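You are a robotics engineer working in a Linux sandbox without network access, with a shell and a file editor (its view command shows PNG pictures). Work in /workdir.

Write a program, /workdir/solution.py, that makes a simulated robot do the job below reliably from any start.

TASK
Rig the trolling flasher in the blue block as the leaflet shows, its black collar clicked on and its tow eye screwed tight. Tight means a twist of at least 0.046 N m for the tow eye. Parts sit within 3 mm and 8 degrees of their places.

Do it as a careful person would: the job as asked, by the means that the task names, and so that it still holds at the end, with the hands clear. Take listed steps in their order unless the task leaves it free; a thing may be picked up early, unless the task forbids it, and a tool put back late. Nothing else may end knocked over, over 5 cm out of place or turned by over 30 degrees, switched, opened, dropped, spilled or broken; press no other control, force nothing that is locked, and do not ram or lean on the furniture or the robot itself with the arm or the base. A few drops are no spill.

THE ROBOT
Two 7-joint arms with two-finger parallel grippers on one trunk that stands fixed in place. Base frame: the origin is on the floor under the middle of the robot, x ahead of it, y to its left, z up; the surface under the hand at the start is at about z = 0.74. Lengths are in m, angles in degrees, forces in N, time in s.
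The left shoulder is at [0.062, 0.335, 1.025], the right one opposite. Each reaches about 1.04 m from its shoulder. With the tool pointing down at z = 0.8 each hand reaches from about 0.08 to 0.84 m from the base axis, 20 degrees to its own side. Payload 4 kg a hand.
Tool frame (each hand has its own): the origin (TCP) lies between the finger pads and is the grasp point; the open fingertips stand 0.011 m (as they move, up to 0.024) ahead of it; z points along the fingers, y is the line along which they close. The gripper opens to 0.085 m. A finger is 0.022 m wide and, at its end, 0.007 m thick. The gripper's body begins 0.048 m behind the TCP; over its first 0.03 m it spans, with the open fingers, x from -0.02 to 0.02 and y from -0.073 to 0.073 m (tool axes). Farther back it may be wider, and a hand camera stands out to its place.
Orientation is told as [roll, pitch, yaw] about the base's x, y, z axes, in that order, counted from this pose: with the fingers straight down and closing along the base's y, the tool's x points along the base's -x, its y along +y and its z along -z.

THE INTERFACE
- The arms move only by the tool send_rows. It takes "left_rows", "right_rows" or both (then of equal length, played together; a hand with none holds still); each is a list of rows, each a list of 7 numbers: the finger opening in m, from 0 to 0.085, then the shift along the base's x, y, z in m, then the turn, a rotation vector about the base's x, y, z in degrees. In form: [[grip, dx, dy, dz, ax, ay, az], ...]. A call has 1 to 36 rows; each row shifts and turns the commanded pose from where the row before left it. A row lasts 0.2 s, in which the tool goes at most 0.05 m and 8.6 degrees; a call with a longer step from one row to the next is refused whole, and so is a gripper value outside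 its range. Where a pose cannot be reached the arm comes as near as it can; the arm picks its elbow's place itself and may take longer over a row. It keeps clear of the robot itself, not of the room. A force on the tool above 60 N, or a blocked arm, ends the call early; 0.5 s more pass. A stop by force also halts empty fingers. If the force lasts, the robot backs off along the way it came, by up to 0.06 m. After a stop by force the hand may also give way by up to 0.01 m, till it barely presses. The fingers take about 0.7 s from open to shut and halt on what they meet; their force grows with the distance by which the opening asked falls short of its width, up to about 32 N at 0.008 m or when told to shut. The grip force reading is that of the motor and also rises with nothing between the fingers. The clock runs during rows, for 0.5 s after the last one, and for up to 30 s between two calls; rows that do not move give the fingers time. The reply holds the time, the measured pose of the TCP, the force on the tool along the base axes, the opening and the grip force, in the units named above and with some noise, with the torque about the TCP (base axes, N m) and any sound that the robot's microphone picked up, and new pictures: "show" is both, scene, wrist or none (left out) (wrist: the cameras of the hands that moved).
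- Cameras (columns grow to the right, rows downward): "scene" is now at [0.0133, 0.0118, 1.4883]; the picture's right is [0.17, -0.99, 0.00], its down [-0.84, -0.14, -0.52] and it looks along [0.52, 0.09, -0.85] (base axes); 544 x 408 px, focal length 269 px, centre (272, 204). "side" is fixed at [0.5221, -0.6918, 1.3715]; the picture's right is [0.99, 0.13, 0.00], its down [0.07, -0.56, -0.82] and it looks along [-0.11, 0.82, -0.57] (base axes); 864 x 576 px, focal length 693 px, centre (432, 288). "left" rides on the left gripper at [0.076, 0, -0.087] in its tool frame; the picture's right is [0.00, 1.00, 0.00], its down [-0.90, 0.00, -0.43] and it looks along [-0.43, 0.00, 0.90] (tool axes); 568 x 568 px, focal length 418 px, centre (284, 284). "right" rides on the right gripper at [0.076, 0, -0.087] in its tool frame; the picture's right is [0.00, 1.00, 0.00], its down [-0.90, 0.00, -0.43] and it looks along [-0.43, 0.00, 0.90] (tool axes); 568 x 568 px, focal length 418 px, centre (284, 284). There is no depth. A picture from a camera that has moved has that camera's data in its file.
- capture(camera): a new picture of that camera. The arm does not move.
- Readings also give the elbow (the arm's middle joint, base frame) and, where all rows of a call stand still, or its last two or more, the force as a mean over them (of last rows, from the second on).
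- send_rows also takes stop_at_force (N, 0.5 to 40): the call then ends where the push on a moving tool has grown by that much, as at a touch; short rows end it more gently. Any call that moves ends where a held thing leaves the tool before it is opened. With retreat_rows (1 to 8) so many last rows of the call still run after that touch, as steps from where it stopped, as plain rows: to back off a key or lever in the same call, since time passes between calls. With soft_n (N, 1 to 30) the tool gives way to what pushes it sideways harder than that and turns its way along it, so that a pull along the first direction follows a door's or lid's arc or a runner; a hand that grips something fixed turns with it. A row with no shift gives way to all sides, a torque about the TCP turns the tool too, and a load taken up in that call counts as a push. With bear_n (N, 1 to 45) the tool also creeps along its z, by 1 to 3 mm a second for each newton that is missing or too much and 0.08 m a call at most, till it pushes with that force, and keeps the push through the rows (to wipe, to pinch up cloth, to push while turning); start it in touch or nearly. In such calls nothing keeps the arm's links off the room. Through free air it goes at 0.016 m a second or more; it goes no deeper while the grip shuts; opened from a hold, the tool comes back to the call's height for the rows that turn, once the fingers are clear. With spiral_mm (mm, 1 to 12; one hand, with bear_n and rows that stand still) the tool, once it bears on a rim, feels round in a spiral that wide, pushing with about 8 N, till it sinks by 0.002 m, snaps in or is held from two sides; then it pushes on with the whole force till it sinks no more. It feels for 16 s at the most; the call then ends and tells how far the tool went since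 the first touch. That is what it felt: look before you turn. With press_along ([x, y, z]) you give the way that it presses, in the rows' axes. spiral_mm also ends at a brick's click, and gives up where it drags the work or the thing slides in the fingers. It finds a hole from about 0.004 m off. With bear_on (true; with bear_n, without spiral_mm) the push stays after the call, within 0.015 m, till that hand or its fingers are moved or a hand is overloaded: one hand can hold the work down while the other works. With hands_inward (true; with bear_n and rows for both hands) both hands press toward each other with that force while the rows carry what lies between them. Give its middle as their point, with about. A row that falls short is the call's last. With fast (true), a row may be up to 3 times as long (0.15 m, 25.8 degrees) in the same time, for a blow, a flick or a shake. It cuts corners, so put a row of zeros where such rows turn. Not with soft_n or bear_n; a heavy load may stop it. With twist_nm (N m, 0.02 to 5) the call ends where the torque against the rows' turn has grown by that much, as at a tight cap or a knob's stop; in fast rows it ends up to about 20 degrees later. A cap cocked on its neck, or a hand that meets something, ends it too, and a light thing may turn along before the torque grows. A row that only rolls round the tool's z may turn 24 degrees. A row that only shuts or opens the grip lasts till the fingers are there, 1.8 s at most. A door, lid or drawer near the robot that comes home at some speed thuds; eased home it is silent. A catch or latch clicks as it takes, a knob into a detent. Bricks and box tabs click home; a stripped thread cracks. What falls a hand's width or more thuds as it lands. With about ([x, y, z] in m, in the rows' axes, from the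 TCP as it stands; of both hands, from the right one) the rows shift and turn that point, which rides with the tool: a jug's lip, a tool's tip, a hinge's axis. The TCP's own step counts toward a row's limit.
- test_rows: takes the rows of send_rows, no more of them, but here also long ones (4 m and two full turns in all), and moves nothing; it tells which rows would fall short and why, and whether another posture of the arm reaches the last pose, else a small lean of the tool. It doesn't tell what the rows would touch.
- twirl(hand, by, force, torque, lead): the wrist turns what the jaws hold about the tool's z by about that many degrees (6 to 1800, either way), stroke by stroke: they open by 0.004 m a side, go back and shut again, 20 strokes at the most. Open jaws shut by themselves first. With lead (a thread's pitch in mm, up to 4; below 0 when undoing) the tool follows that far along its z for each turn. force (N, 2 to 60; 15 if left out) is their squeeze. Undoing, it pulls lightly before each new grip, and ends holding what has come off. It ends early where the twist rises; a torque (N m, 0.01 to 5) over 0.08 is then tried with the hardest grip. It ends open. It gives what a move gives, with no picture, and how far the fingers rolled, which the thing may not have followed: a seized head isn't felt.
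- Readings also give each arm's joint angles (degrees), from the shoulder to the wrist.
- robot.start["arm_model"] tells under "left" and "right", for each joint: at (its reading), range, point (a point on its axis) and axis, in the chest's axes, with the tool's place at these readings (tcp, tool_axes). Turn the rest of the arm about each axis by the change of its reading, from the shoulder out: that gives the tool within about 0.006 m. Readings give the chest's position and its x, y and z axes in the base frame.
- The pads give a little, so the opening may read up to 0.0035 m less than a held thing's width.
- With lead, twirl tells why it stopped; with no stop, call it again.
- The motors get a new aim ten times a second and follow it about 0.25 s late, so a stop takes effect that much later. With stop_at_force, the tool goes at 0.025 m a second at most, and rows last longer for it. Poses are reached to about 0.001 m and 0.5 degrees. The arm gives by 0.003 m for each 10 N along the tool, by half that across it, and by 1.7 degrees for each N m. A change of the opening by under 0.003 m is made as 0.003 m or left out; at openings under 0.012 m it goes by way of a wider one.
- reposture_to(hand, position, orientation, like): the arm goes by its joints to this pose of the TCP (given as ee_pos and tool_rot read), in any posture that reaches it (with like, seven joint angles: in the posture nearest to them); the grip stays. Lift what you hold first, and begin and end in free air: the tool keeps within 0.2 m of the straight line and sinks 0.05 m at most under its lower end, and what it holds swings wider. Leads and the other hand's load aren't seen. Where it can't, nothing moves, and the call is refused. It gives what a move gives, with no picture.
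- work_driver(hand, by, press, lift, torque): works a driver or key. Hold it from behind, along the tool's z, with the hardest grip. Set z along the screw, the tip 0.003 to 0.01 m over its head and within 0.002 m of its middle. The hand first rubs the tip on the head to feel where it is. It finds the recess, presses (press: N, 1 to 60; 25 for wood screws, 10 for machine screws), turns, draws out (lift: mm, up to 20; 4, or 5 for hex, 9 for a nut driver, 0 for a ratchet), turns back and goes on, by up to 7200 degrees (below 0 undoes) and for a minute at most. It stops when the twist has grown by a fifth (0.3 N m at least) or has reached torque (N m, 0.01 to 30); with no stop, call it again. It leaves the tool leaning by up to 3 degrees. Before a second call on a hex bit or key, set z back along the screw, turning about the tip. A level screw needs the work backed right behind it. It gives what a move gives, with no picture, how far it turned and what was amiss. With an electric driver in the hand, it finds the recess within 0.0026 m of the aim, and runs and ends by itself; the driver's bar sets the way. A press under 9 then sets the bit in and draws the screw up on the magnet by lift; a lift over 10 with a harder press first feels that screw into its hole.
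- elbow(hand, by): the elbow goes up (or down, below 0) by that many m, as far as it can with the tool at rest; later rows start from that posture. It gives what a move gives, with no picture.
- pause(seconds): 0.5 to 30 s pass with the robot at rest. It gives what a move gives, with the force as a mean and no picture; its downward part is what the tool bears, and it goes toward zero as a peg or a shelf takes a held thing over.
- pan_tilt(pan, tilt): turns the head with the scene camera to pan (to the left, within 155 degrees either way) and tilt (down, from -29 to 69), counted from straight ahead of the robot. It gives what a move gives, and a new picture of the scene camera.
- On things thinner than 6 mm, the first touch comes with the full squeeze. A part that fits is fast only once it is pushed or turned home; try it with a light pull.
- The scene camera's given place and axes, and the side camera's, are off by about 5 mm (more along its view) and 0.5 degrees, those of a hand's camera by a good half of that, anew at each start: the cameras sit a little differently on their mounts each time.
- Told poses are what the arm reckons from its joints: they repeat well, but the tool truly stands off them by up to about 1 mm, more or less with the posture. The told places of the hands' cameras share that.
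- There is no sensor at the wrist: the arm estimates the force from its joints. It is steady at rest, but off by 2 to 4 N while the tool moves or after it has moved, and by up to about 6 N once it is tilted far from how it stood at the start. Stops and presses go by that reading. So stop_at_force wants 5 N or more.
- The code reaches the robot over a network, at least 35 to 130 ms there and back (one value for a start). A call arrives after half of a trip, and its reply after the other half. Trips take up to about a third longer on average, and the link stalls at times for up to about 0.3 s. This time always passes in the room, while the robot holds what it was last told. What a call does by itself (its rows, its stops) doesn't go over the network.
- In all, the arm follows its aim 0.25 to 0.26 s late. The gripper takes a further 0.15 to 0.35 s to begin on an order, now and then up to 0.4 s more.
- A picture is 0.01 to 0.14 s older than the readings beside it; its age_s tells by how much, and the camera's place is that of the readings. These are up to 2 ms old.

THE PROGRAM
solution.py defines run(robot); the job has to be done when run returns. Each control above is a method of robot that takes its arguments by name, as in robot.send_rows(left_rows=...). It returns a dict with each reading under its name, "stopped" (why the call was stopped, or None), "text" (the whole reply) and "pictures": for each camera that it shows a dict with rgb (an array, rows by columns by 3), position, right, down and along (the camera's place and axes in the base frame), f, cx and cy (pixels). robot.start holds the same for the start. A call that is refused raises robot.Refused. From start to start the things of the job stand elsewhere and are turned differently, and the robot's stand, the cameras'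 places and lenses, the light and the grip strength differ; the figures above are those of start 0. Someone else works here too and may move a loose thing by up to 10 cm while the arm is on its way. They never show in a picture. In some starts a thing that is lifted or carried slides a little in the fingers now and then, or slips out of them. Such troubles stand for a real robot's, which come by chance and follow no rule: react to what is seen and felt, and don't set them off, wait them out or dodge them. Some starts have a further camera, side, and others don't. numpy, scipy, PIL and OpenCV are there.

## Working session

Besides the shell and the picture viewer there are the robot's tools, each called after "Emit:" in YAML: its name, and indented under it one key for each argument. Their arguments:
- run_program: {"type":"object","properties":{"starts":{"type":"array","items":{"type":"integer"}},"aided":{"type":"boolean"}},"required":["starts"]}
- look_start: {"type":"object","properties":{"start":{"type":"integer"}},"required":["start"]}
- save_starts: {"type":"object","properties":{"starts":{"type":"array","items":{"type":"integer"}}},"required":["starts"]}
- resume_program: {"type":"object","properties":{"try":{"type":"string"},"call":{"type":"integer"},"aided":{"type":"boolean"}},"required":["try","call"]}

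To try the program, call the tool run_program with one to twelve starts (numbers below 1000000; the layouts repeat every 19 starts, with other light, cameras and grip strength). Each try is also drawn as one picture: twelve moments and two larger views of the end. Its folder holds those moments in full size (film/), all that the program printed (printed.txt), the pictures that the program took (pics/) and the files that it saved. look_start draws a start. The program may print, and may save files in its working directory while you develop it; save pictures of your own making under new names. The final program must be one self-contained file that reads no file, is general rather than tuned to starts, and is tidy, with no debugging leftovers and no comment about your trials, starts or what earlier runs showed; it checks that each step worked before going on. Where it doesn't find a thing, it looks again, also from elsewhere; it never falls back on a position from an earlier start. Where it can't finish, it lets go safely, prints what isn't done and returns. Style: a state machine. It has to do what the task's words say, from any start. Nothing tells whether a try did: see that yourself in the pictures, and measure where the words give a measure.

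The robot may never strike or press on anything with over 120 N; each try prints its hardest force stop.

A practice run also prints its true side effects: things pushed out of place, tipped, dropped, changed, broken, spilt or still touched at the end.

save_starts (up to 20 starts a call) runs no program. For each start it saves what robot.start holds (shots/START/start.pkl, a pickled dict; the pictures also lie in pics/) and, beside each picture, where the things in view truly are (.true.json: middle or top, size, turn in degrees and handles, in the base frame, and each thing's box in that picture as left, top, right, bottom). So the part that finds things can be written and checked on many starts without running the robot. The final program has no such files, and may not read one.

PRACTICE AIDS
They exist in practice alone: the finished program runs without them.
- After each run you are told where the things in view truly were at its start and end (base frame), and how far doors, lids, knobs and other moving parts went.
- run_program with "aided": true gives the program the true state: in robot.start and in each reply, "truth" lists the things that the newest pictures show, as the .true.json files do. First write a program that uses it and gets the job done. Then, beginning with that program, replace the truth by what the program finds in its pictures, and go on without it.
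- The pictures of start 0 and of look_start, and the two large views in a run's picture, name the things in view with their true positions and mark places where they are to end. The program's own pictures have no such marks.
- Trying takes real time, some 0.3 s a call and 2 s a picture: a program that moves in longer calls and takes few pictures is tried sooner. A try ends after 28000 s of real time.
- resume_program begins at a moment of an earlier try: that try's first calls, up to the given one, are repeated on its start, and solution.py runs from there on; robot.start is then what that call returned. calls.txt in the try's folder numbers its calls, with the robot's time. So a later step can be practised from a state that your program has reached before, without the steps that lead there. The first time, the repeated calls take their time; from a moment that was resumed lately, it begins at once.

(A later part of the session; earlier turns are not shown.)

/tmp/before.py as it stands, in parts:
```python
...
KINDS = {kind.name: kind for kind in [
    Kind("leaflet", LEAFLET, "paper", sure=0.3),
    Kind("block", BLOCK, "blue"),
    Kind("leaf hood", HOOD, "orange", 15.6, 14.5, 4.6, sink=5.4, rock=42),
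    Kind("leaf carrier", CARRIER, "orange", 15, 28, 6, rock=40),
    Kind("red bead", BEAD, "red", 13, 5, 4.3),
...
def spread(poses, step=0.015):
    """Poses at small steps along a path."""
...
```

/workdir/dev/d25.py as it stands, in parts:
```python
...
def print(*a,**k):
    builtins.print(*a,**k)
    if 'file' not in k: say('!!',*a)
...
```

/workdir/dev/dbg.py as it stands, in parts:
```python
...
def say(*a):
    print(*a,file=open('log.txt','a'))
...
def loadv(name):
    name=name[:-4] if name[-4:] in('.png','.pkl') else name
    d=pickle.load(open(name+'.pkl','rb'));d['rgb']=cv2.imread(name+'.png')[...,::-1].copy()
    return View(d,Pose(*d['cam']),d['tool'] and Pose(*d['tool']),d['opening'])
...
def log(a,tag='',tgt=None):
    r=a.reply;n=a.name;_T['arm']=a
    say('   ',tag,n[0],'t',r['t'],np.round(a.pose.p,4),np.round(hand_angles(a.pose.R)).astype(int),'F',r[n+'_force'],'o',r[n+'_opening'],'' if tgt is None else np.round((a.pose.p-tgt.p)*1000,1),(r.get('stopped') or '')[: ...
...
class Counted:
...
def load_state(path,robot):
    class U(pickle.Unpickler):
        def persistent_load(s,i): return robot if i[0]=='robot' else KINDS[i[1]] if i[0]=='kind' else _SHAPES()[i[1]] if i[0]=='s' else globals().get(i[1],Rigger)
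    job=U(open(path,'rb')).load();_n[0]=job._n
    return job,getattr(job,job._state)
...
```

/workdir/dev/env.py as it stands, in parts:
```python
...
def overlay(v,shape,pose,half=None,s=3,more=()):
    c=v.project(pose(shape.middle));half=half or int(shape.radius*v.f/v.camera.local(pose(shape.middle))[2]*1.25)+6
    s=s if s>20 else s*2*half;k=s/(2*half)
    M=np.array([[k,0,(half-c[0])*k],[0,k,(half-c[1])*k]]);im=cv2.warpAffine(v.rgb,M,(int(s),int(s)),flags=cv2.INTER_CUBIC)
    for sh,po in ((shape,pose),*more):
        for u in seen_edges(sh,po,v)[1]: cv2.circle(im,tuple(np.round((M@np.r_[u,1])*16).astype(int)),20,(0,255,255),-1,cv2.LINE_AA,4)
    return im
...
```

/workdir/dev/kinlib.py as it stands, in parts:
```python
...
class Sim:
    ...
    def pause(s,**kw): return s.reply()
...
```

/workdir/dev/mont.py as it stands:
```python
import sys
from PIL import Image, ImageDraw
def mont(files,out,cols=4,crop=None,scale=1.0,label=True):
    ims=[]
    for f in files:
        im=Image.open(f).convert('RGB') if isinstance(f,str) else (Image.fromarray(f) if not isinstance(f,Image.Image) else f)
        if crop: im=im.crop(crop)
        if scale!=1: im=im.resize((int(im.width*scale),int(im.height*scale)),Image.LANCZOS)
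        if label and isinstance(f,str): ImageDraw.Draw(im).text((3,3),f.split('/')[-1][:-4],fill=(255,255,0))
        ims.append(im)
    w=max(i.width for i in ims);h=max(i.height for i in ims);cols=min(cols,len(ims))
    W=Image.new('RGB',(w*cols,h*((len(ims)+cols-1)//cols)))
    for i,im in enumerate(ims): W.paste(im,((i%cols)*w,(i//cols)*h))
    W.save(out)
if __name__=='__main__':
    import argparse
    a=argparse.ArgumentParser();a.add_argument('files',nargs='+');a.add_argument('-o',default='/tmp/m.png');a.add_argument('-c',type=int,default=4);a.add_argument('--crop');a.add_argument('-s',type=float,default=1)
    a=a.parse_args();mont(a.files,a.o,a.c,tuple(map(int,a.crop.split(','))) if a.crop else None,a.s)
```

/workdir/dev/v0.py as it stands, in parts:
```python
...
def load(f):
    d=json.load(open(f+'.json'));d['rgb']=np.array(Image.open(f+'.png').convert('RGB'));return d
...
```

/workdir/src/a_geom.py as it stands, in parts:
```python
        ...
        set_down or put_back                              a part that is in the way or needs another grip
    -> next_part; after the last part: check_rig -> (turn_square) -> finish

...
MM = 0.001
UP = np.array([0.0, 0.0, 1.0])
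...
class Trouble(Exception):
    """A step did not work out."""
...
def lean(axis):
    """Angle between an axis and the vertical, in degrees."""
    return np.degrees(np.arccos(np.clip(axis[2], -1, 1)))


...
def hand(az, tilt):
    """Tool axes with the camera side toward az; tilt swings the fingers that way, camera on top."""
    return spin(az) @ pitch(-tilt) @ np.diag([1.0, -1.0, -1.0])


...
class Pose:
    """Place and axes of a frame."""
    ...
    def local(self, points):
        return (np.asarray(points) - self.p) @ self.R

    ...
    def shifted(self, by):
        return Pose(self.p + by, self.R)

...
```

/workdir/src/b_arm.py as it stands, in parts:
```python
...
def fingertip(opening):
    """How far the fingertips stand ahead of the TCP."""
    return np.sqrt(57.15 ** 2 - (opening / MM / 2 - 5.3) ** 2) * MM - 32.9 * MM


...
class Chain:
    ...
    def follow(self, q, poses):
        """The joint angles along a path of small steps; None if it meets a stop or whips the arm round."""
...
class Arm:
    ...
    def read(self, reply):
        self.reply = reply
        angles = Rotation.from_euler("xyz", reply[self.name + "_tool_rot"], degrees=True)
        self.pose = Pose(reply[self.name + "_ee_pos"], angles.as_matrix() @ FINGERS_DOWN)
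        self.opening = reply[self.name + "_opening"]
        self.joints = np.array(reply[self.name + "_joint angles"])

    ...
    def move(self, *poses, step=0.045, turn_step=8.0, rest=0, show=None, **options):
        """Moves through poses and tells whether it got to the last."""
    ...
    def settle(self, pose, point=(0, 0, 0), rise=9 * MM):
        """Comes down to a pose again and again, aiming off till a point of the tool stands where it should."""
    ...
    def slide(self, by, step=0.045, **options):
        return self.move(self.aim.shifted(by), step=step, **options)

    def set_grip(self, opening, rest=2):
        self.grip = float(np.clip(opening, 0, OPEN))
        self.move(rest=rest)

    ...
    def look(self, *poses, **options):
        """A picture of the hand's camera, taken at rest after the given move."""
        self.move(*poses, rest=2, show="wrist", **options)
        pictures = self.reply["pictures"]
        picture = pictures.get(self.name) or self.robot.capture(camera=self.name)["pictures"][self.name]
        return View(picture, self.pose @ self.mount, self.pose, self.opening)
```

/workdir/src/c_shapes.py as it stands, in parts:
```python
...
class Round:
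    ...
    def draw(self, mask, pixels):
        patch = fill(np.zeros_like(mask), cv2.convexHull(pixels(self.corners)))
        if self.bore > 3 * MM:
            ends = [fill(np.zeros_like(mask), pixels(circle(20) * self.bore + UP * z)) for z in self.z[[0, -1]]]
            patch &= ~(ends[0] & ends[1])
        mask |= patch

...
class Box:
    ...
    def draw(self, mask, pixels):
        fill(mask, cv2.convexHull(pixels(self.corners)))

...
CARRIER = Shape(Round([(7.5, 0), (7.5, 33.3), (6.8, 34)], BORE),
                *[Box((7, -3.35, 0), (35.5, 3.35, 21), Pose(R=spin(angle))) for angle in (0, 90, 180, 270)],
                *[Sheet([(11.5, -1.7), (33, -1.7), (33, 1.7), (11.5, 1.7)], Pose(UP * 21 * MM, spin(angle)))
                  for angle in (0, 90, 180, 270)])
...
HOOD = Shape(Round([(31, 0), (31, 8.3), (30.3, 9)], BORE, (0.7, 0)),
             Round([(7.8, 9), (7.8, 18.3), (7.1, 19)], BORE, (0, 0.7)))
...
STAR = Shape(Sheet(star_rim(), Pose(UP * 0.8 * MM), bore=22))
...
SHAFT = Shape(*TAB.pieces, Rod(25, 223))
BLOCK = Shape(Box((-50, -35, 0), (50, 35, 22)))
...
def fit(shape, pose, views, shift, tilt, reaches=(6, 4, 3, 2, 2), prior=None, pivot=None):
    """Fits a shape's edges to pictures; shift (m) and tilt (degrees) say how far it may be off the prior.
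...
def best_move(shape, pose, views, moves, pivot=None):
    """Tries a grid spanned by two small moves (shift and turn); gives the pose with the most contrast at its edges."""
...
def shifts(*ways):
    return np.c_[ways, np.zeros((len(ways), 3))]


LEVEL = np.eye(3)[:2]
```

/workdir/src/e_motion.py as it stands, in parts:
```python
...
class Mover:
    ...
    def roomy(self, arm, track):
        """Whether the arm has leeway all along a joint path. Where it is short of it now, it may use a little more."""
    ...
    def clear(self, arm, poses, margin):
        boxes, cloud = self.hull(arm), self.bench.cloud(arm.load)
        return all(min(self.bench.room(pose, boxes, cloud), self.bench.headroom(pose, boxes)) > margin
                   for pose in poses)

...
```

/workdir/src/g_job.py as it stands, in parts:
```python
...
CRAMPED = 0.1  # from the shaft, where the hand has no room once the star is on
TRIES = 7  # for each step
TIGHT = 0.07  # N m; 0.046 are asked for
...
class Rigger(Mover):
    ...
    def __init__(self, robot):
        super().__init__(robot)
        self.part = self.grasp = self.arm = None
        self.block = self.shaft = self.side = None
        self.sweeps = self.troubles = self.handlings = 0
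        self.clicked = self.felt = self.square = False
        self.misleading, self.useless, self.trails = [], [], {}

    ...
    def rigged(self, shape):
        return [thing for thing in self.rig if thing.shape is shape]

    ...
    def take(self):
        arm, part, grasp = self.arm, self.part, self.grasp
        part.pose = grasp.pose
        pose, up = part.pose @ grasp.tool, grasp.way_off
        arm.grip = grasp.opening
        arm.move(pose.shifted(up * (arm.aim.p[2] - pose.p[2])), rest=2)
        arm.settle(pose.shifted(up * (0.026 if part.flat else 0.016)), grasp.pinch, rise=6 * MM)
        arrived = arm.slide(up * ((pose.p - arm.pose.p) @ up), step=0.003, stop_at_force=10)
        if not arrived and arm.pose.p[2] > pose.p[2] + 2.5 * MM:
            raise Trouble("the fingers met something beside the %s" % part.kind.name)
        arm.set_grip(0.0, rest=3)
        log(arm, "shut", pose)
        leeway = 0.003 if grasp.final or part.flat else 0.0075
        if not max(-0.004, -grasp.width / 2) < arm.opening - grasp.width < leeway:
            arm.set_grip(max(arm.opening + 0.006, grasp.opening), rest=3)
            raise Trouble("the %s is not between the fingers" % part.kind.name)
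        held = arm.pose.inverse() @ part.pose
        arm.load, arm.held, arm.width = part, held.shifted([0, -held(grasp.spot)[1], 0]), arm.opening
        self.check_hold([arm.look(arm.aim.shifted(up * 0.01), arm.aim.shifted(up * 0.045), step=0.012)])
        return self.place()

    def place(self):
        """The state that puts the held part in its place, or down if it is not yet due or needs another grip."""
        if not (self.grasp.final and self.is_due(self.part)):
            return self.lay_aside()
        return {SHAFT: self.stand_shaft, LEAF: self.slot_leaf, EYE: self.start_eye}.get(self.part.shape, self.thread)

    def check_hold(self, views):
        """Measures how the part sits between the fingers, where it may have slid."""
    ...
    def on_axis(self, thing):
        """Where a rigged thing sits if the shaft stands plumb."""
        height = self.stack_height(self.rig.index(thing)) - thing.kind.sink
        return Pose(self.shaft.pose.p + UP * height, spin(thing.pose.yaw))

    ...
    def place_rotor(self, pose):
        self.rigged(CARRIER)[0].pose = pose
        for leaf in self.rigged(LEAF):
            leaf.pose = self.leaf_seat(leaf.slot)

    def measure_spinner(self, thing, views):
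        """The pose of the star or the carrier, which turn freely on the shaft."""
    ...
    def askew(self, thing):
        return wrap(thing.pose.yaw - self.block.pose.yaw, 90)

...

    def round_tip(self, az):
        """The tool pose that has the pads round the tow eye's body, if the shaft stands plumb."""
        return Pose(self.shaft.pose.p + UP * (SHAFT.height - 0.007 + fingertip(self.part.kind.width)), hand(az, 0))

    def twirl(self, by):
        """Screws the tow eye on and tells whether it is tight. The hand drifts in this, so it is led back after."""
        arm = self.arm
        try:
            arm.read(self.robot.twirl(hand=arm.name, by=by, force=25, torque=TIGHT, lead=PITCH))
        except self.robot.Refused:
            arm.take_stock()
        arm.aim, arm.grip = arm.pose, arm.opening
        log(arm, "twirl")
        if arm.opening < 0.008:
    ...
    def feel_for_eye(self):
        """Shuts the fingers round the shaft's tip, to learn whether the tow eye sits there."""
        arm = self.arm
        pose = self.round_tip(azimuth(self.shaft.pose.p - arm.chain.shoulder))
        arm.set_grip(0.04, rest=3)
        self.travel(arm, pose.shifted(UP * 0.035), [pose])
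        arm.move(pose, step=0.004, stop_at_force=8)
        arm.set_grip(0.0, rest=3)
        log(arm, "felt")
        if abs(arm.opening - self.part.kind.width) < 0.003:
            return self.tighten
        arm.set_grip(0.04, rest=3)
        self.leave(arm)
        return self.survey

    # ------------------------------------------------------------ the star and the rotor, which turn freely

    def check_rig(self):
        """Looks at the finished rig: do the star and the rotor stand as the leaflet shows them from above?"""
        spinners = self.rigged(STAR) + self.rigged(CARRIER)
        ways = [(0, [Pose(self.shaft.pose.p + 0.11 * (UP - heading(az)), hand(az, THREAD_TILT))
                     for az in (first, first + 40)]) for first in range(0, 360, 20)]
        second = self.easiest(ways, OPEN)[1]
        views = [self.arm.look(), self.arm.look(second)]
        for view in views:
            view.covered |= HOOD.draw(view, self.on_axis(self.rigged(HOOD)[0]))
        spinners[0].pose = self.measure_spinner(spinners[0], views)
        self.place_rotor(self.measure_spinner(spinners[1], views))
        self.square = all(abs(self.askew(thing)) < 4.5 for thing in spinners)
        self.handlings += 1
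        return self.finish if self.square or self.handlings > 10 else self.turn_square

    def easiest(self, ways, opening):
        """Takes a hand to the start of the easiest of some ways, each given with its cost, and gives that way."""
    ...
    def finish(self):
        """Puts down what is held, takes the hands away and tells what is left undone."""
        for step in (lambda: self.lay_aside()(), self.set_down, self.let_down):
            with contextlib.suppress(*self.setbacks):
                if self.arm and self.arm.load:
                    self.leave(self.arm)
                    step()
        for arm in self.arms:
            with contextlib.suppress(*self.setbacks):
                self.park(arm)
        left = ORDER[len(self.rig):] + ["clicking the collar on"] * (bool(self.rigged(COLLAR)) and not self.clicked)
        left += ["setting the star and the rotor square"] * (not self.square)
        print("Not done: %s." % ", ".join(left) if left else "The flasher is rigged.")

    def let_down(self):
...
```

```bash
cd /workdir; cat > dev/tplumb.py <<'E'
exec(open('/workdir/dev/env.py').read())
import re
ims=[]
for s in sys.argv[2:]:
    d='/workdir/runs/%s_start%s'%(sys.argv[1],s);txt=open(d+'/log.txt').read()
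    cks=[(m.start(),int(m[1])) for m in re.finditer(r'== ck (\d+) check_rig 18',txt)]
    T=[]
    with open(d+'/truth.log','rb') as f:
        while True:
            try:T.append(pickle.load(f))
            except EOFError:break
    x0=[a for t in T for a in t[2] if a['name']=='flasher shaft'][0]['centre'][0]
    for pos,n in cks[:4]:
        job,_=load_state(d+'/ck_%04d.st'%n,None)
        m=re.search(r'#(\d+) rotor disc star',txt[pos:])
        if not m: continue
        views=[loadv(f) for f in sorted(glob.glob(d+'/v%s?_rotor_discstar.png'%m[1]))]
        tr=[t for t in T if t[0]>n][1][2];hood=[a for a in tr if a['name']=='leaf hood']
        prior=job.on_axis(job.rigged(HOOD)[0]);prior=Pose(prior.p,job.block.pose.R)
        rough=best_move(HOOD,prior,views,shifts(*LEVEL*.006))
        p,share=fit(HOOD,rough,views,[.003,.003,.001],[1,1,.01])
        for v in views: v.covered|=HOOD.draw(v,p)|STAR.draw(v,job.rigged(STAR)[0].pose)|CARRIER.draw(v,job.rigged(CARRIER)[0].pose)
        b,bs=fit(BLOCK,job.block.pose,views,[.002,.002,.001],[.01,.01,1])
        print(s,n,'true %.1f'%((hood[0]['centre'][0]-x0-.075)*1000) if hood else None,'hood',np.round((p.p-prior.p)/MM,1),'%.2f'%share,'block',np.round((b.p-job.block.pose.p)/MM,1),'%.2f'%bs,'foot %.1f'%((job.shaft.pose.p[0]-x0-.075)*1000))
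        if len(ims)<4: ims+=[overlay(v,HOOD,p,half=284,s=500,more=[(BLOCK,b)]) for v in views]
E
python3 dev/tplumb.py 025 89 90 91 92 93 94 95 96 97 98 99 200
```

```text
89 544 true 0.0 hood [ 1.4  0.6 -1.1] 0.87 block [ 0.8  1.6 -0.9] 0.57 foot -0.8
90 558 true 1.0 hood [ 0.5  1.8 -1.7] 0.90 block [-0.3  0.9 -1.6] 0.66 foot -0.2
90 571 true 1.0 hood [ 0.9  2.  -1.6] 0.93 block [-0.2  1.  -1.5] 0.65 foot -0.2
90 586 true 1.0 hood [ 2.6  0.9 -1.5] 0.74 block [ 1.4  2.7 -2.1] 0.69 foot -0.2
91 978 true -0.0 hood [ 0.7  0.4 -1.1] 0.76 block [ 0.7  2.6 -2.2] 0.67 foot -1.7
91 991 true 1.0 hood [ 2.2  1.  -1.1] 0.89 block [ 0.6  2.6 -1.7] 0.70 foot -1.7
91 1002 true 3.0 hood [ 4.2  0.8 -0.9] 0.90 block [ 0.7  2.4 -1.6] 0.67 foot -1.7
91 1013 true 4.0 hood [ 4.6  0.6 -0.9] 0.80 block [ 0.6  2.2 -1.6] 0.67 foot -1.7
92 576 true 0.0 hood [ 0.9  2.7 -0.2] 0.69 block [ 0.2  0.  -0.6] 0.59 foot -0.9
93 632 true -2.0 hood [-0.5 -1.5 -1.5] 0.92 block [ 0.8 -0.8 -2.1] 0.68 foot -1.2
93 649 true -3.0 hood [-1.8 -1.7 -1.7] 0.84 block [ 0.8 -0.5 -2.3] 0.66 foot -1.2
93 666 true 2.0 hood [ 3.2 -1.5 -1.5] 0.85 block [ 0.6 -0.5 -2. ] 0.73 foot -1.2
94 516 true -0.0 hood [ 0.7 -0.8 -0.8] 0.96 block [ 0.1 -2.3 -1.1] 0.69 foot -0.3
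94 528 true 1.0 hood [ 1.3 -1.2 -0.6] 0.83 block [ 0.2 -2.3 -1. ] 0.72 foot -0.3
94 544 true 4.0 hood [ 4.5 -1.4 -1. ] 0.83 block [ 0.1 -2.4 -1.2] 0.67 foot -0.3
94 560 true -2.0 hood [-1.6 -1.1 -1. ] 0.94 block [ 0.1 -2.4 -1.1] 0.71 foot -0.3
95 690 true 0.0 hood [ 0.3  0.3 -1.3] 0.72 block [ 0.5  1.2 -1.7] 0.64 foot -0.3
95 708 true 4.0 hood [ 3.8 -0.6 -1.2] 0.80 block [ 0.4  1.  -1.8] 0.65 foot -0.3
95 722 true -3.0 hood [-2.8 -0.3 -1.2] 0.88 block [ 0.3  0.8 -1.9] 0.73 foot -0.3
95 733 true -4.0 hood [-3.9 -0.4 -0.8] 0.88 block [ 0.3  0.9 -1.8] 0.70 foot -0.3
96 550 true -3.0 hood [-2.2 -1.3 -1.3] 0.84 block [ 0.  -2.5 -1.1] 0.75 foot -0.3
96 566 true 2.0 hood [ 1.7 -1.3 -0.8] 0.92 block [ 0.6 -0.3 -1.2] 0.68 foot -0.3
96 580 true 4.0 hood [ 4.3 -1.4 -1.3] 0.89 block [ 0.1 -0.1 -1.5] 0.73 foot -0.3
96 591 true 4.0 hood [ 3.9 -1.5 -0.8] 0.90 block [ 0.5 -0.4 -1. ] 0.66 foot -0.3
97 781 true 0.0 hood [ 0.8  0.1 -1.1] 0.77 block [ 1.   2.4 -1.9] 0.73 foot -0.9
97 793 true 2.0 hood [ 2.5  0.8 -1.3] 0.85 block [ 0.8  2.1 -1.9] 0.72 foot -0.9
97 805 true -1.0 hood [-0.4  1.  -1.4] 0.95 block [ 0.6  2.2 -2. ] 0.70 foot -0.9
97 816 true 4.0 hood [ 4.4  1.1 -1.8] 0.87 block [ 0.7  1.8 -1.5] 0.65 foot -0.9
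98 548 true -1.0 hood [ 0.5 -0.3 -1.1] 0.69 block [ 0.6  1.8 -2.1] 0.65 foot -2.1
98 566 true 2.0 hood [ 4.8  1.7 -1.4] 0.86 block [ 1.8 -0.3 -1.9] 0.73 foot -2.1
98 577 true -2.0 hood [ 0.1  1.6 -1.6] 0.73 block [ 1.5 -0.2 -1.5] 0.71 foot -2.1
98 588 true -2.0 hood [ 0.3  0.6 -1.8] 0.88 block [ 1.8 -0.3 -1.6] 0.71 foot -2.1
99 544 true 2.0 hood [ 3.1  0.5 -0.7] 0.90 block [ 0.2  2.1 -1. ] 0.65 foot -0.1
99 558 true 0.0 hood [ 0.2  0.  -0.5] 0.78 block [ 0.5  2.3 -1.1] 0.66 foot -0.1
99 569 true 4.0 hood [ 5.3  0.6 -0.7] 0.73 block [ 0.4  2.1 -1. ] 0.68 foot -0.1
200 502 true -2.0 hood [-1.9 -1.5 -1.7] 0.88 block [ 1.1 -0.3 -2.2] 0.67 foot -0.9
200 517 true -3.0 hood [-2.2  0.  -0.7] 0.76 block [ 1.2 -2.6 -1.1] 0.73 foot -0.9
200 533 true -4.0 hood [-2.8 -0.8 -1.2] 0.84 block [ 1.1 -2.1 -1.1] 0.64 foot -0.9
200 544 true -4.0 hood [-3.  -0.8 -1. ] 0.84 block [ 1.2 -2.2 -1. ] 0.63 foot -0.9
```

```bash
cd /workdir; cp -r src dev/bak/src_026; python3 - <<'E'
import sys
sys.path.insert(0,'/workdir/dev'); from sub import sub
g='g_job.py'
sub(g,'''        self.check_hold([arm.look(arm.aim.shifted(up * 0.01), arm.aim.shifted(up * 0.045), step=0.012)])
        return self.place()
''','''        self.check_hold([arm.look(*self.way_up(up), step=0.012)])
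        return self.place()

    def way_up(self, up):
        """The poses that lift the held part. One from near the table's edge is drawn in over the board as it rises."""
        arm, board = self.arm, self.bench.board
        loosened, risen = arm.aim.shifted(up * 0.01), arm.aim.shifted(UP * 0.028)
        for inward in np.arange(min(0.08, EDGY - self.bench.half[0] - board.local(self.part.middle)[0]), 0.01, -0.02):
            path = [loosened, risen, risen.shifted(board.R @ [inward, 0, 0.017])]
            if self.clear(arm, spread(path[1:]), 0.003) and self.roomy(arm, arm.chain.follow(arm.joints, spread(path))):
                log(arm, "inward %.0f" % (inward / MM))
                return path
        return loosened, arm.aim.shifted(up * 0.045)
''')
sub(g,'''TRIES = 7''','''EDGY = 0.065  # from the board's near edge, where a part that falls may go off the table
TRIES = 7''')
sub(g,'''        self.clicked = self.felt = self.square = False
''','''        self.clicked = self.felt = self.square = self.plumb = False
''')
sub(g,'''    def round_tip(self, az):
        """The tool pose that has the pads round the tow eye's body, if the shaft stands plumb."""
        return Pose(self.shaft.pose.p + UP * (SHAFT.height - 0.007 + fingertip(self.part.kind.width)), hand(az, 0))
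''','''    def round_tip(self, az):
        """The tool pose that has the pads round the tow eye's body, if the shaft stands plumb."""
        return Pose(self.shaft.pose.p + UP * (SHAFT.height - 0.007 + fingertip(KINDS["tow eye"].width)), hand(az, 0))

    def pinch_tip(self, pose):
        """Comes down round the shaft's tip and shuts the fingers; tells whether the tow eye is between them."""
        arm = self.arm
        arm.settle(pose.shifted(UP * 0.026))
        arm.slide(UP * (pose.p[2] - arm.pose.p[2]), step=0.004, stop_at_force=8)
        arm.set_grip(0.0, rest=3)
        log(arm, "felt", pose)
        return abs(arm.opening - KINDS["tow eye"].width) < 0.003
''')
sub(g,'''        """Shuts the fingers round the shaft's tip, to learn whether the tow eye sits there."""''','''        """Learns whether a tow eye that has left the fingers sits on the shaft's tip."""''')
sub(g,'''        arm.move(pose, step=0.004, stop_at_force=8)
        arm.set_grip(0.0, rest=3)
        log(arm, "felt")
        if abs(arm.opening - self.part.kind.width) < 0.003:
            return self.tighten
''','''        if self.pinch_tip(pose):
            return self.tighten
''')
sub(g,'''    # ------------------------------------------------------------ the star and the rotor, which turn freely
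''','''    # ------------------------------------------------------------ what has play: the star, the rotor and the shaft
''')
sub(g,'''        """Looks at the finished rig: do the star and the rotor stand as the leaflet shows them from above?"""
        spinners = self.rigged(STAR) + self.rigged(CARRIER)
''','''        """Looks at the finished rig: do star and rotor stand as the leaflet shows them, and is the shaft plumb?"""
        star, carrier = self.rigged(STAR) + self.rigged(CARRIER)
''')
sub(g,'''        for view in views:
            view.covered |= HOOD.draw(view, self.on_axis(self.rigged(HOOD)[0]))
        spinners[0].pose = self.measure_spinner(spinners[0], views)
        self.place_rotor(self.measure_spinner(spinners[1], views))
        self.square = all(abs(self.askew(thing)) < 4.5 for thing in spinners)
        self.handlings += 1
        return self.finish if self.square or self.handlings > 10 else self.turn_square
''','''        hood = best_move(HOOD, self.on_axis(self.rigged(HOOD)[0]), views, shifts(*LEVEL * 0.006))
        hood = fit(HOOD, hood, views, [0.003, 0.003, 0.001], [1, 1, 0.01])[0]
        for view in views:
            view.covered |= HOOD.draw(view, hood)
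        star.pose = self.measure_spinner(star, views)
        self.place_rotor(self.measure_spinner(carrier, views))
        self.measure_foot(views)
        self.square = all(abs(self.askew(thing)) < 4.5 for thing in (star, carrier))
        self.plumb = abs((hood.p - self.shaft.pose.p) @ self.block.pose.R[:, 1]) < 1.4 * MM
        log(self.arm, "lean %.1f" % ((hood.p - self.shaft.pose.p) @ self.block.pose.R[:, 1] / MM))
        self.handlings += 1
        if not self.square and self.handlings < 11:
            return self.turn_square
        return self.set_plumb if not self.plumb and self.handlings < 14 else self.finish

    def measure_foot(self, views):
        """Measures anew where the block's slot lies, in the direction in which the shaft can lean."""
        block, across = self.block, self.block.pose.R[:, 1]
        for view, thing in itertools.product(views, self.rigged(STAR) + self.rigged(CARRIER)):
            view.covered |= thing.shape.draw(view, thing.pose)
        seen = fit(BLOCK, block.pose, views, [0.002, 0.002, 0.001], [0.01, 0.01, 1])[0]
        self.shaft.pose = self.shaft.pose.shifted(across * ((seen.p - self.shaft.pose.p) @ across))

    def set_plumb(self):
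        """Stands the shaft plumb in its slot, by shutting the fingers on the tow eye from the sides it leans to."""
        poses = [self.round_tip(self.block.pose.yaw + angle) for angle in (0, 180, 20, -20, 160, -160)]
        ways = [(k // 2, [pose.shifted(UP * 0.035), pose]) for k, pose in enumerate(poses)]
        found = self.pinch_tip(self.easiest(ways, 0.034)[1])
        self.arm.set_grip(0.034, rest=3)
        self.arm.slide(UP * 0.04, step=0.01)
        if not found:
            raise Trouble("the tow eye is not between the fingers")
        return self.check_rig
''')
sub(g,'''        left += ["setting the star and the rotor square"] * (not self.square)
''','''        left += ["setting the star and the rotor square"] * (not self.square)
        left += ["standing the shaft plumb"] * (not self.plumb)
''')
sub('a_geom.py','check_rig -> (turn_square) -> finish','check_rig -> (turn_square, set_plumb) -> finish')
E
cat > dev/d27.py <<'E'

import builtins
def print(*a,**k):
    builtins.print(*a,**k)
    if 'file' not in k: say('!!',*a)
def tops(robot,tag):
    r=robot.capture(camera='scene')
    print(tag,r['t'] if 't' in r else '',[(a['name'][:9],a['centre'][0]) for a in r['truth'] if a['name'] in('keel weight','flasher shaft','leaf hood','nose cone','tow eye')])
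def run(robot):
    robot=Counted(robot)
    robot.n=int(RESUME[-7:-3]);job,state=load_state(RESUME,robot);job.plumb=False;job.handlings=0
    job.get_bearings=job.check_rig
    job.askew=lambda thing:0
    sp=job.set_plumb
    def set_plumb():
        tops(robot,'before');nxt=sp();tops(robot,'after');return nxt
    job.set_plumb=set_plumb
    global checkpoint
    checkpoint=lambda *a:None
    try:
        job.run();tops(robot,'end');robot.pause(seconds=30);tops(robot,'later')
    except Exception:
        import traceback;print(traceback.format_exc()[-900:])
E
DRIVE=dev/d27.py ./mk.sh 99 runs/025_start200/ck_0544.st
```

```text
(no output)
```

Emit:
resume_program:
  try: "025_start200"
  call: 544
  aided: true

```text
start 200: the program ran to its end; ended at 1746 s after 104 calls; force stops 0; side effects: none; picture: runs/027_start200/film.png
truly, at the start (base frame, m): keel weight middle [0.38, 0.381, 0.766], turned -37.0 degrees; green rig bead middle [0.514, 0.17, 0.763], turned -171.0 degrees; star bush middle [0.552, 0.419, 0.767], turned 96.0 degrees; disc star middle [0.54, 0.35, 0.779], turned -90.0 degrees; red rig bead middle [0.42, 0.215, 0.763], turned -175.0 degrees; leaf carrier middle [0.598, 0.176, 0.775], turned -120.0 degrees; core tube middle [0.575, -0.065, 0.783], turned -90.0 degrees; rotor leaf middle [0.561, -0.125, 0.804], turned 0.0 degrees; rotor leaf middle [0.561, -0.17, 0.804], turned 0.0 degrees; rotor leaf middle [0.561, -0.215, 0.804], turned 0.0 degrees; rotor leaf middle [0.561, -0.26, 0.804], turned 0.0 degrees; leaf hood middle [0.481, -0.262, 0.767], turned 57.0 degrees; red rig bead middle [0.475, -0.142, 0.763], turned 171.0 degrees; nose cone middle [0.39, -0.16, 0.766], turned -90.0 degrees; green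 rig bead middle [0.371, 0.109, 0.763], turned 71.0 degrees; flasher shaft middle [0.45, 0.074, 0.772], turned 0.0 degrees
truly, at the end (base frame, m): keel weight middle [0.525, 0.06, 0.795], turned -55.0 degrees; green rig bead middle [0.526, 0.06, 0.808], turned -163.0 degrees; star bush middle [0.526, 0.06, 0.822], turned 93.0 degrees; disc star middle [0.526, 0.06, 0.821], turned -87.0 degrees; red rig bead middle [0.525, 0.06, 0.835], turned -109.0 degrees; leaf carrier middle [0.525, 0.06, 0.857], turned -82.0 degrees; core tube middle [0.526, 0.06, 0.9], turned -33.0 degrees; rotor leaf middle [0.523, 0.082, 0.884], turned 98.0 degrees; rotor leaf middle [0.503, 0.057, 0.884], turned -172.0 degrees; rotor leaf middle [0.529, 0.038, 0.884], turned -82.0 degrees; rotor leaf middle [0.548, 0.064, 0.884], turned 8.0 degrees; leaf hood middle [0.526, 0.06, 0.929], turned 64.0 degrees; red rig bead middle [0.526, 0.06, 0.944], turned 178.0 degrees; nose cone middle [0.526, 0.06, 0.956], turned -111.0 degrees; green rig bead middle [0.526, 0.06, 0.969], turned 69.0 degrees; flasher shaft middle [0.526, 0.06, 0.873], turned -90.0 degrees
before  [('keel weig', 0.525), ('leaf hood', 0.521), ('nose cone', 0.521), ('flasher s', 0.523)]
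after  [('keel weig', 0.525), ('leaf hood', 0.521), ('nose cone', 0.521), ('flasher s', 0.523)]
before  [('keel weig', 0.525), ('leaf hood', 0.521), ('nose cone', 0.521), ('flasher s', 0.523)]
after  [('keel weig', 0.525), ('leaf hood', 0.521), ('nose cone', 0.521), ('flasher s', 0.523)]
before  [('keel weig', 0.525), ('leaf hood', 0.521), ('nose cone', 0.521), ('flasher s', 0.523)]
after  [('keel weig', 0.525), ('leaf hood', 0.521), ('nose cone', 0.521), ('flasher s', 0.523)]
before  [('keel weig', 0.525), ('leaf hood', 0.521), ('nose cone', 0.521), ('flasher s', 0.523)]
after  [('keel weig', 0.525), ('leaf hood', 0.521), ('nose cone', 0.521), ('flasher s', 0.523)]
before  [('keel weig', 0.525), ('leaf hood', 0.521), ('nose cone', 0.521), ('flasher s', 0.523)]
after  [('keel weig', 0.525), ('leaf hood', 0.521), ('nose cone', 0.521), ('flasher s', 0.523)]
before  [('keel weig', 0.525), ('leaf hood', 0.521), ('nose cone', 0.521), ('flasher s', 0.523)]
after  [('keel weig', 0.525), ('leaf hood', 0.526), ('nose cone', 0.526), ('flasher s', 0.526)]
The flasher is rigged.
end  [('keel weig', 0.525), ('leaf hood', 0.526), ('nose cone', 0.526), ('flasher s', 0.526)]
later  [('keel weig', 0.525), ('leaf hood', 0.526), ('nose cone', 0.526), ('flasher s', 0.526)]
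```

```bash
cd /workdir; ls runs | tail -3; cat runs/027_start200/log.txt | cut -c1-220 | head -70; grep -n "def set_plumb" -A 12 src/g_job.py
```

```text
026_start110
026_start111
027_start200
#148 rotor disc star [0.5243 0.0624 0.8231] lean 0.4 yaw 1.8 d [-0.1  0.1 -0.3] rot [ 0.1 -0.1  0.6] share 0.536 TRUE err [0.3 2.4 1.9] tilt 1 yaw -87.0
#149 rotor leaf carrier [0.5229 0.0615 0.8686] lean 0.6 yaw 96.7 d [-0.1  0.2 -0.7] rot [-0.4  0.9  5.5] share 0.469 TRUE err [-0.2  1.4  0.6] tilt 1 yaw -81.0
    lean 4.0 l t 1512.5 [0.505  0.1696 0.8735] [-80  52] F [0.4, -1.3, 1.1] o 0.0853   
!! before  [('keel weig', 0.525), ('leaf hood', 0.521), ('nose cone', 0.521), ('flasher s', 0.523)]
    felt l t 1529.8 [0.5255 0.0613 1.003 ] [-90   0] F [-0.2, -1.5, 0.1] o 0.0125 [ 0.2  0.2 -0.6]  
!! after  [('keel weig', 0.525), ('leaf hood', 0.521), ('nose cone', 0.521), ('flasher s', 0.523)]
#150 rotor disc star [0.5242 0.0622 0.8231] lean 0.4 yaw 1.7 d [-0.1 -0.2  0.1] rot [-0.   0.2 -0.1] share 0.515 TRUE err [0.2 2.2 1.9] tilt 1 yaw -87.0
#151 rotor leaf carrier [0.5228 0.0612 0.8685] lean 0.6 yaw 97.7 d [-0.1 -0.3 -0.1] rot [-0.2 -0.8  1. ] share 0.488 TRUE err [-0.1  1.1  0.5] tilt 1 yaw -82.0
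    lean 4.0 l t 1543.9 [0.5061 0.1694 0.8738] [-80  52] F [0.9, -1.6, -0.1] o 0.0848   
!! before  [('keel weig', 0.525), ('leaf hood', 0.521), ('nose cone', 0.521), ('flasher s', 0.523)]
    felt l t 1561.7 [0.5248 0.0611 1.0039] [-90   0] F [-1.0, -1.5, 1.4] o 0.0125 [-0.3  0.   0.3]  
!! after  [('keel weig', 0.525), ('leaf hood', 0.521), ('nose cone', 0.521), ('flasher s', 0.523)]
#152 rotor disc star [0.5242 0.0624 0.8231] lean 0.3 yaw 1.8 d [-0.   0.2 -0. ] rot [ 0.1 -0.3  0.1] share 0.516 TRUE err [0.2 2.4 1.9] tilt 1 yaw -87.0
#153 rotor leaf carrier [0.5228 0.0612 0.8684] lean 0.5 yaw 97.7 d [ 0.  -0.  -0.1] rot [ 0.2  0.1 -0. ] share 0.510 TRUE err [-0.1  1.1  0.4] tilt 1 yaw -82.0
    lean 4.1 l t 1576.0 [0.5061 0.1694 0.8732] [-80  52] F [1.7, -2.1, 0.7] o 0.0853   
!! before  [('keel weig', 0.525), ('leaf hood', 0.521), ('nose cone', 0.521), ('flasher s', 0.523)]
    felt l t 1593.7 [0.5255 0.0612 1.0029] [-90   0] F [-0.7, -0.9, 2.5] o 0.0125 [ 0.2  0.1 -0.7]  
!! after  [('keel weig', 0.525), ('leaf hood', 0.521), ('nose cone', 0.521), ('flasher s', 0.523)]
#154 rotor disc star [0.524  0.0622 0.8229] lean 0.5 yaw 2.0 d [-0.1 -0.2 -0.2] rot [-0.2 -0.1  0.1] share 0.523 TRUE err [0.  2.2 1.7] tilt 1 yaw -87.0
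#155 rotor leaf carrier [0.5227 0.0613 0.8686] lean 0.6 yaw 97.8 d [-0.1  0.1  0.2] rot [ 0.1 -0.2  0.1] share 0.482 TRUE err [-0.2  1.2  0.6] tilt 1 yaw -82.0
    lean 4.2 l t 1608.0 [0.5061 0.1693 0.8729] [-80  52] F [2.4, -1.3, 0.5] o 0.0848   
!! before  [('keel weig', 0.525), ('leaf hood', 0.521), ('nose cone', 0.521), ('flasher s', 0.523)]
    felt l t 1625.5 [0.5253 0.0613 1.0037] [-90   0] F [0.5, -1.8, 0.6] o 0.0125 [0.1 0.2 0.1]  
!! after  [('keel weig', 0.525), ('leaf hood', 0.521), ('nose cone', 0.521), ('flasher s', 0.523)]
#156 rotor disc star [0.524  0.0623 0.823 ] lean 0.4 yaw 2.0 d [-0.1  0.1  0.1] rot [ 0.1 -0.   0. ] share 0.525 TRUE err [-0.   2.3  1.8] tilt 1 yaw -87.0
#157 rotor leaf carrier [0.5226 0.0612 0.8684] lean 0.4 yaw 97.6 d [-0.1 -0.1 -0.2] rot [ 0.   0.1 -0.1] share 0.487 TRUE err [-0.3  1.1  0.4] tilt 1 yaw -82.0
    lean 4.2 l t 1640.2 [0.5059 0.1696 0.8735] [-80  52] F [-0.4, -0.9, -1.4] o 0.0853   
!! before  [('keel weig', 0.525), ('leaf hood', 0.521), ('nose cone', 0.521), ('flasher s', 0.523)]
    felt l t 1658.2 [0.5251 0.0613 1.0034] [-90   0] F [0.0, -1.3, 0.3] o 0.0125 [-0.1  0.2 -0.2]  
!! after  [('keel weig', 0.525), ('leaf hood', 0.521), ('nose cone', 0.521), ('flasher s', 0.523)]
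#158 rotor disc star [0.5244 0.0624 0.8233] lean 0.1 yaw 1.6 d [0.4 0.1 0.3] rot [ 0.3  0.4 -0.4] share 0.534 TRUE err [0.4 2.4 2.1] tilt 1 yaw -87.0
#159 rotor leaf carrier [0.5231 0.0612 0.8685] lean 0.5 yaw 97.7 d [0.5 0.  0.1] rot [ 0.  -0.1  0. ] share 0.514 TRUE err [0.2 1.1 0.5] tilt 1 yaw -82.0
    lean 4.1 l t 1672.2 [0.5061 0.1692 0.8737] [-80  52] F [2.3, -0.3, 0.7] o 0.0848   
!! before  [('keel weig', 0.525), ('leaf hood', 0.521), ('nose cone', 0.521), ('flasher s', 0.523)]
    felt l t 1689.8 [0.5258 0.0614 1.0039] [-90   0] F [-0.1, -1.1, 0.1] o 0.0125 [0.4 0.3 0.3]  
!! after  [('keel weig', 0.525), ('leaf hood', 0.526), ('nose cone', 0.526), ('flasher s', 0.526)]
#160 rotor disc star [0.5255 0.0623 0.8231] lean 0.0 yaw 2.2 d [ 1.1 -0.1 -0.2] rot [ 0.  -0.1  0.5] share 0.516 TRUE err [-0.5  2.3  1.9] tilt 0 yaw -87.0
#161 rotor leaf carrier [0.5253 0.0611 0.8684] lean 1.1 yaw 97.3 d [ 2.2 -0.1 -0.1] rot [-0.1  1.5 -0.4] share 0.444 TRUE err [0.1 1.1 0.4] tilt 0 yaw -82.0
    lean -0.7 l t 1704.2 [0.5065 0.17   0.8735] [-80  52] F [1.7, -1.8, -0.2] o 0.0853   
!! The flasher is rigged.
!! end  [('keel weig', 0.525), ('leaf hood', 0.526), ('nose cone', 0.526), ('flasher s', 0.526)]
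!! later  [('keel weig', 0.525), ('leaf hood', 0.526), ('nose cone', 0.526), ('flasher s', 0.526)]
1027:    def set_plumb(self):
1028-        """Stands the shaft plumb in its slot, by shutting the fingers on the tow eye from the sides it leans to."""
1029-        poses = [self.round_tip(self.block.pose.yaw + angle) for angle in (0, 180, 20, -20, 160, -160)]
1030-        ways = [(k // 2, [pose.shifted(UP * 0.035), pose]) for k, pose in enumerate(poses)]
1031-        found = self.pinch_tip(self.easiest(ways, 0.034)[1])
1032-        self.arm.set_grip(0.034, rest=3)
1033-        self.arm.slide(UP * 0.04, step=0.01)
1034-        if not found:
1035-            raise Trouble("the tow eye is not between the fingers")
1036-        return self.check_rig
1037-
1038-    def easiest(self, ways, opening):
1039-        """Takes a hand to the start of the easiest of some ways, each given with its cost, and gives that way."""
```

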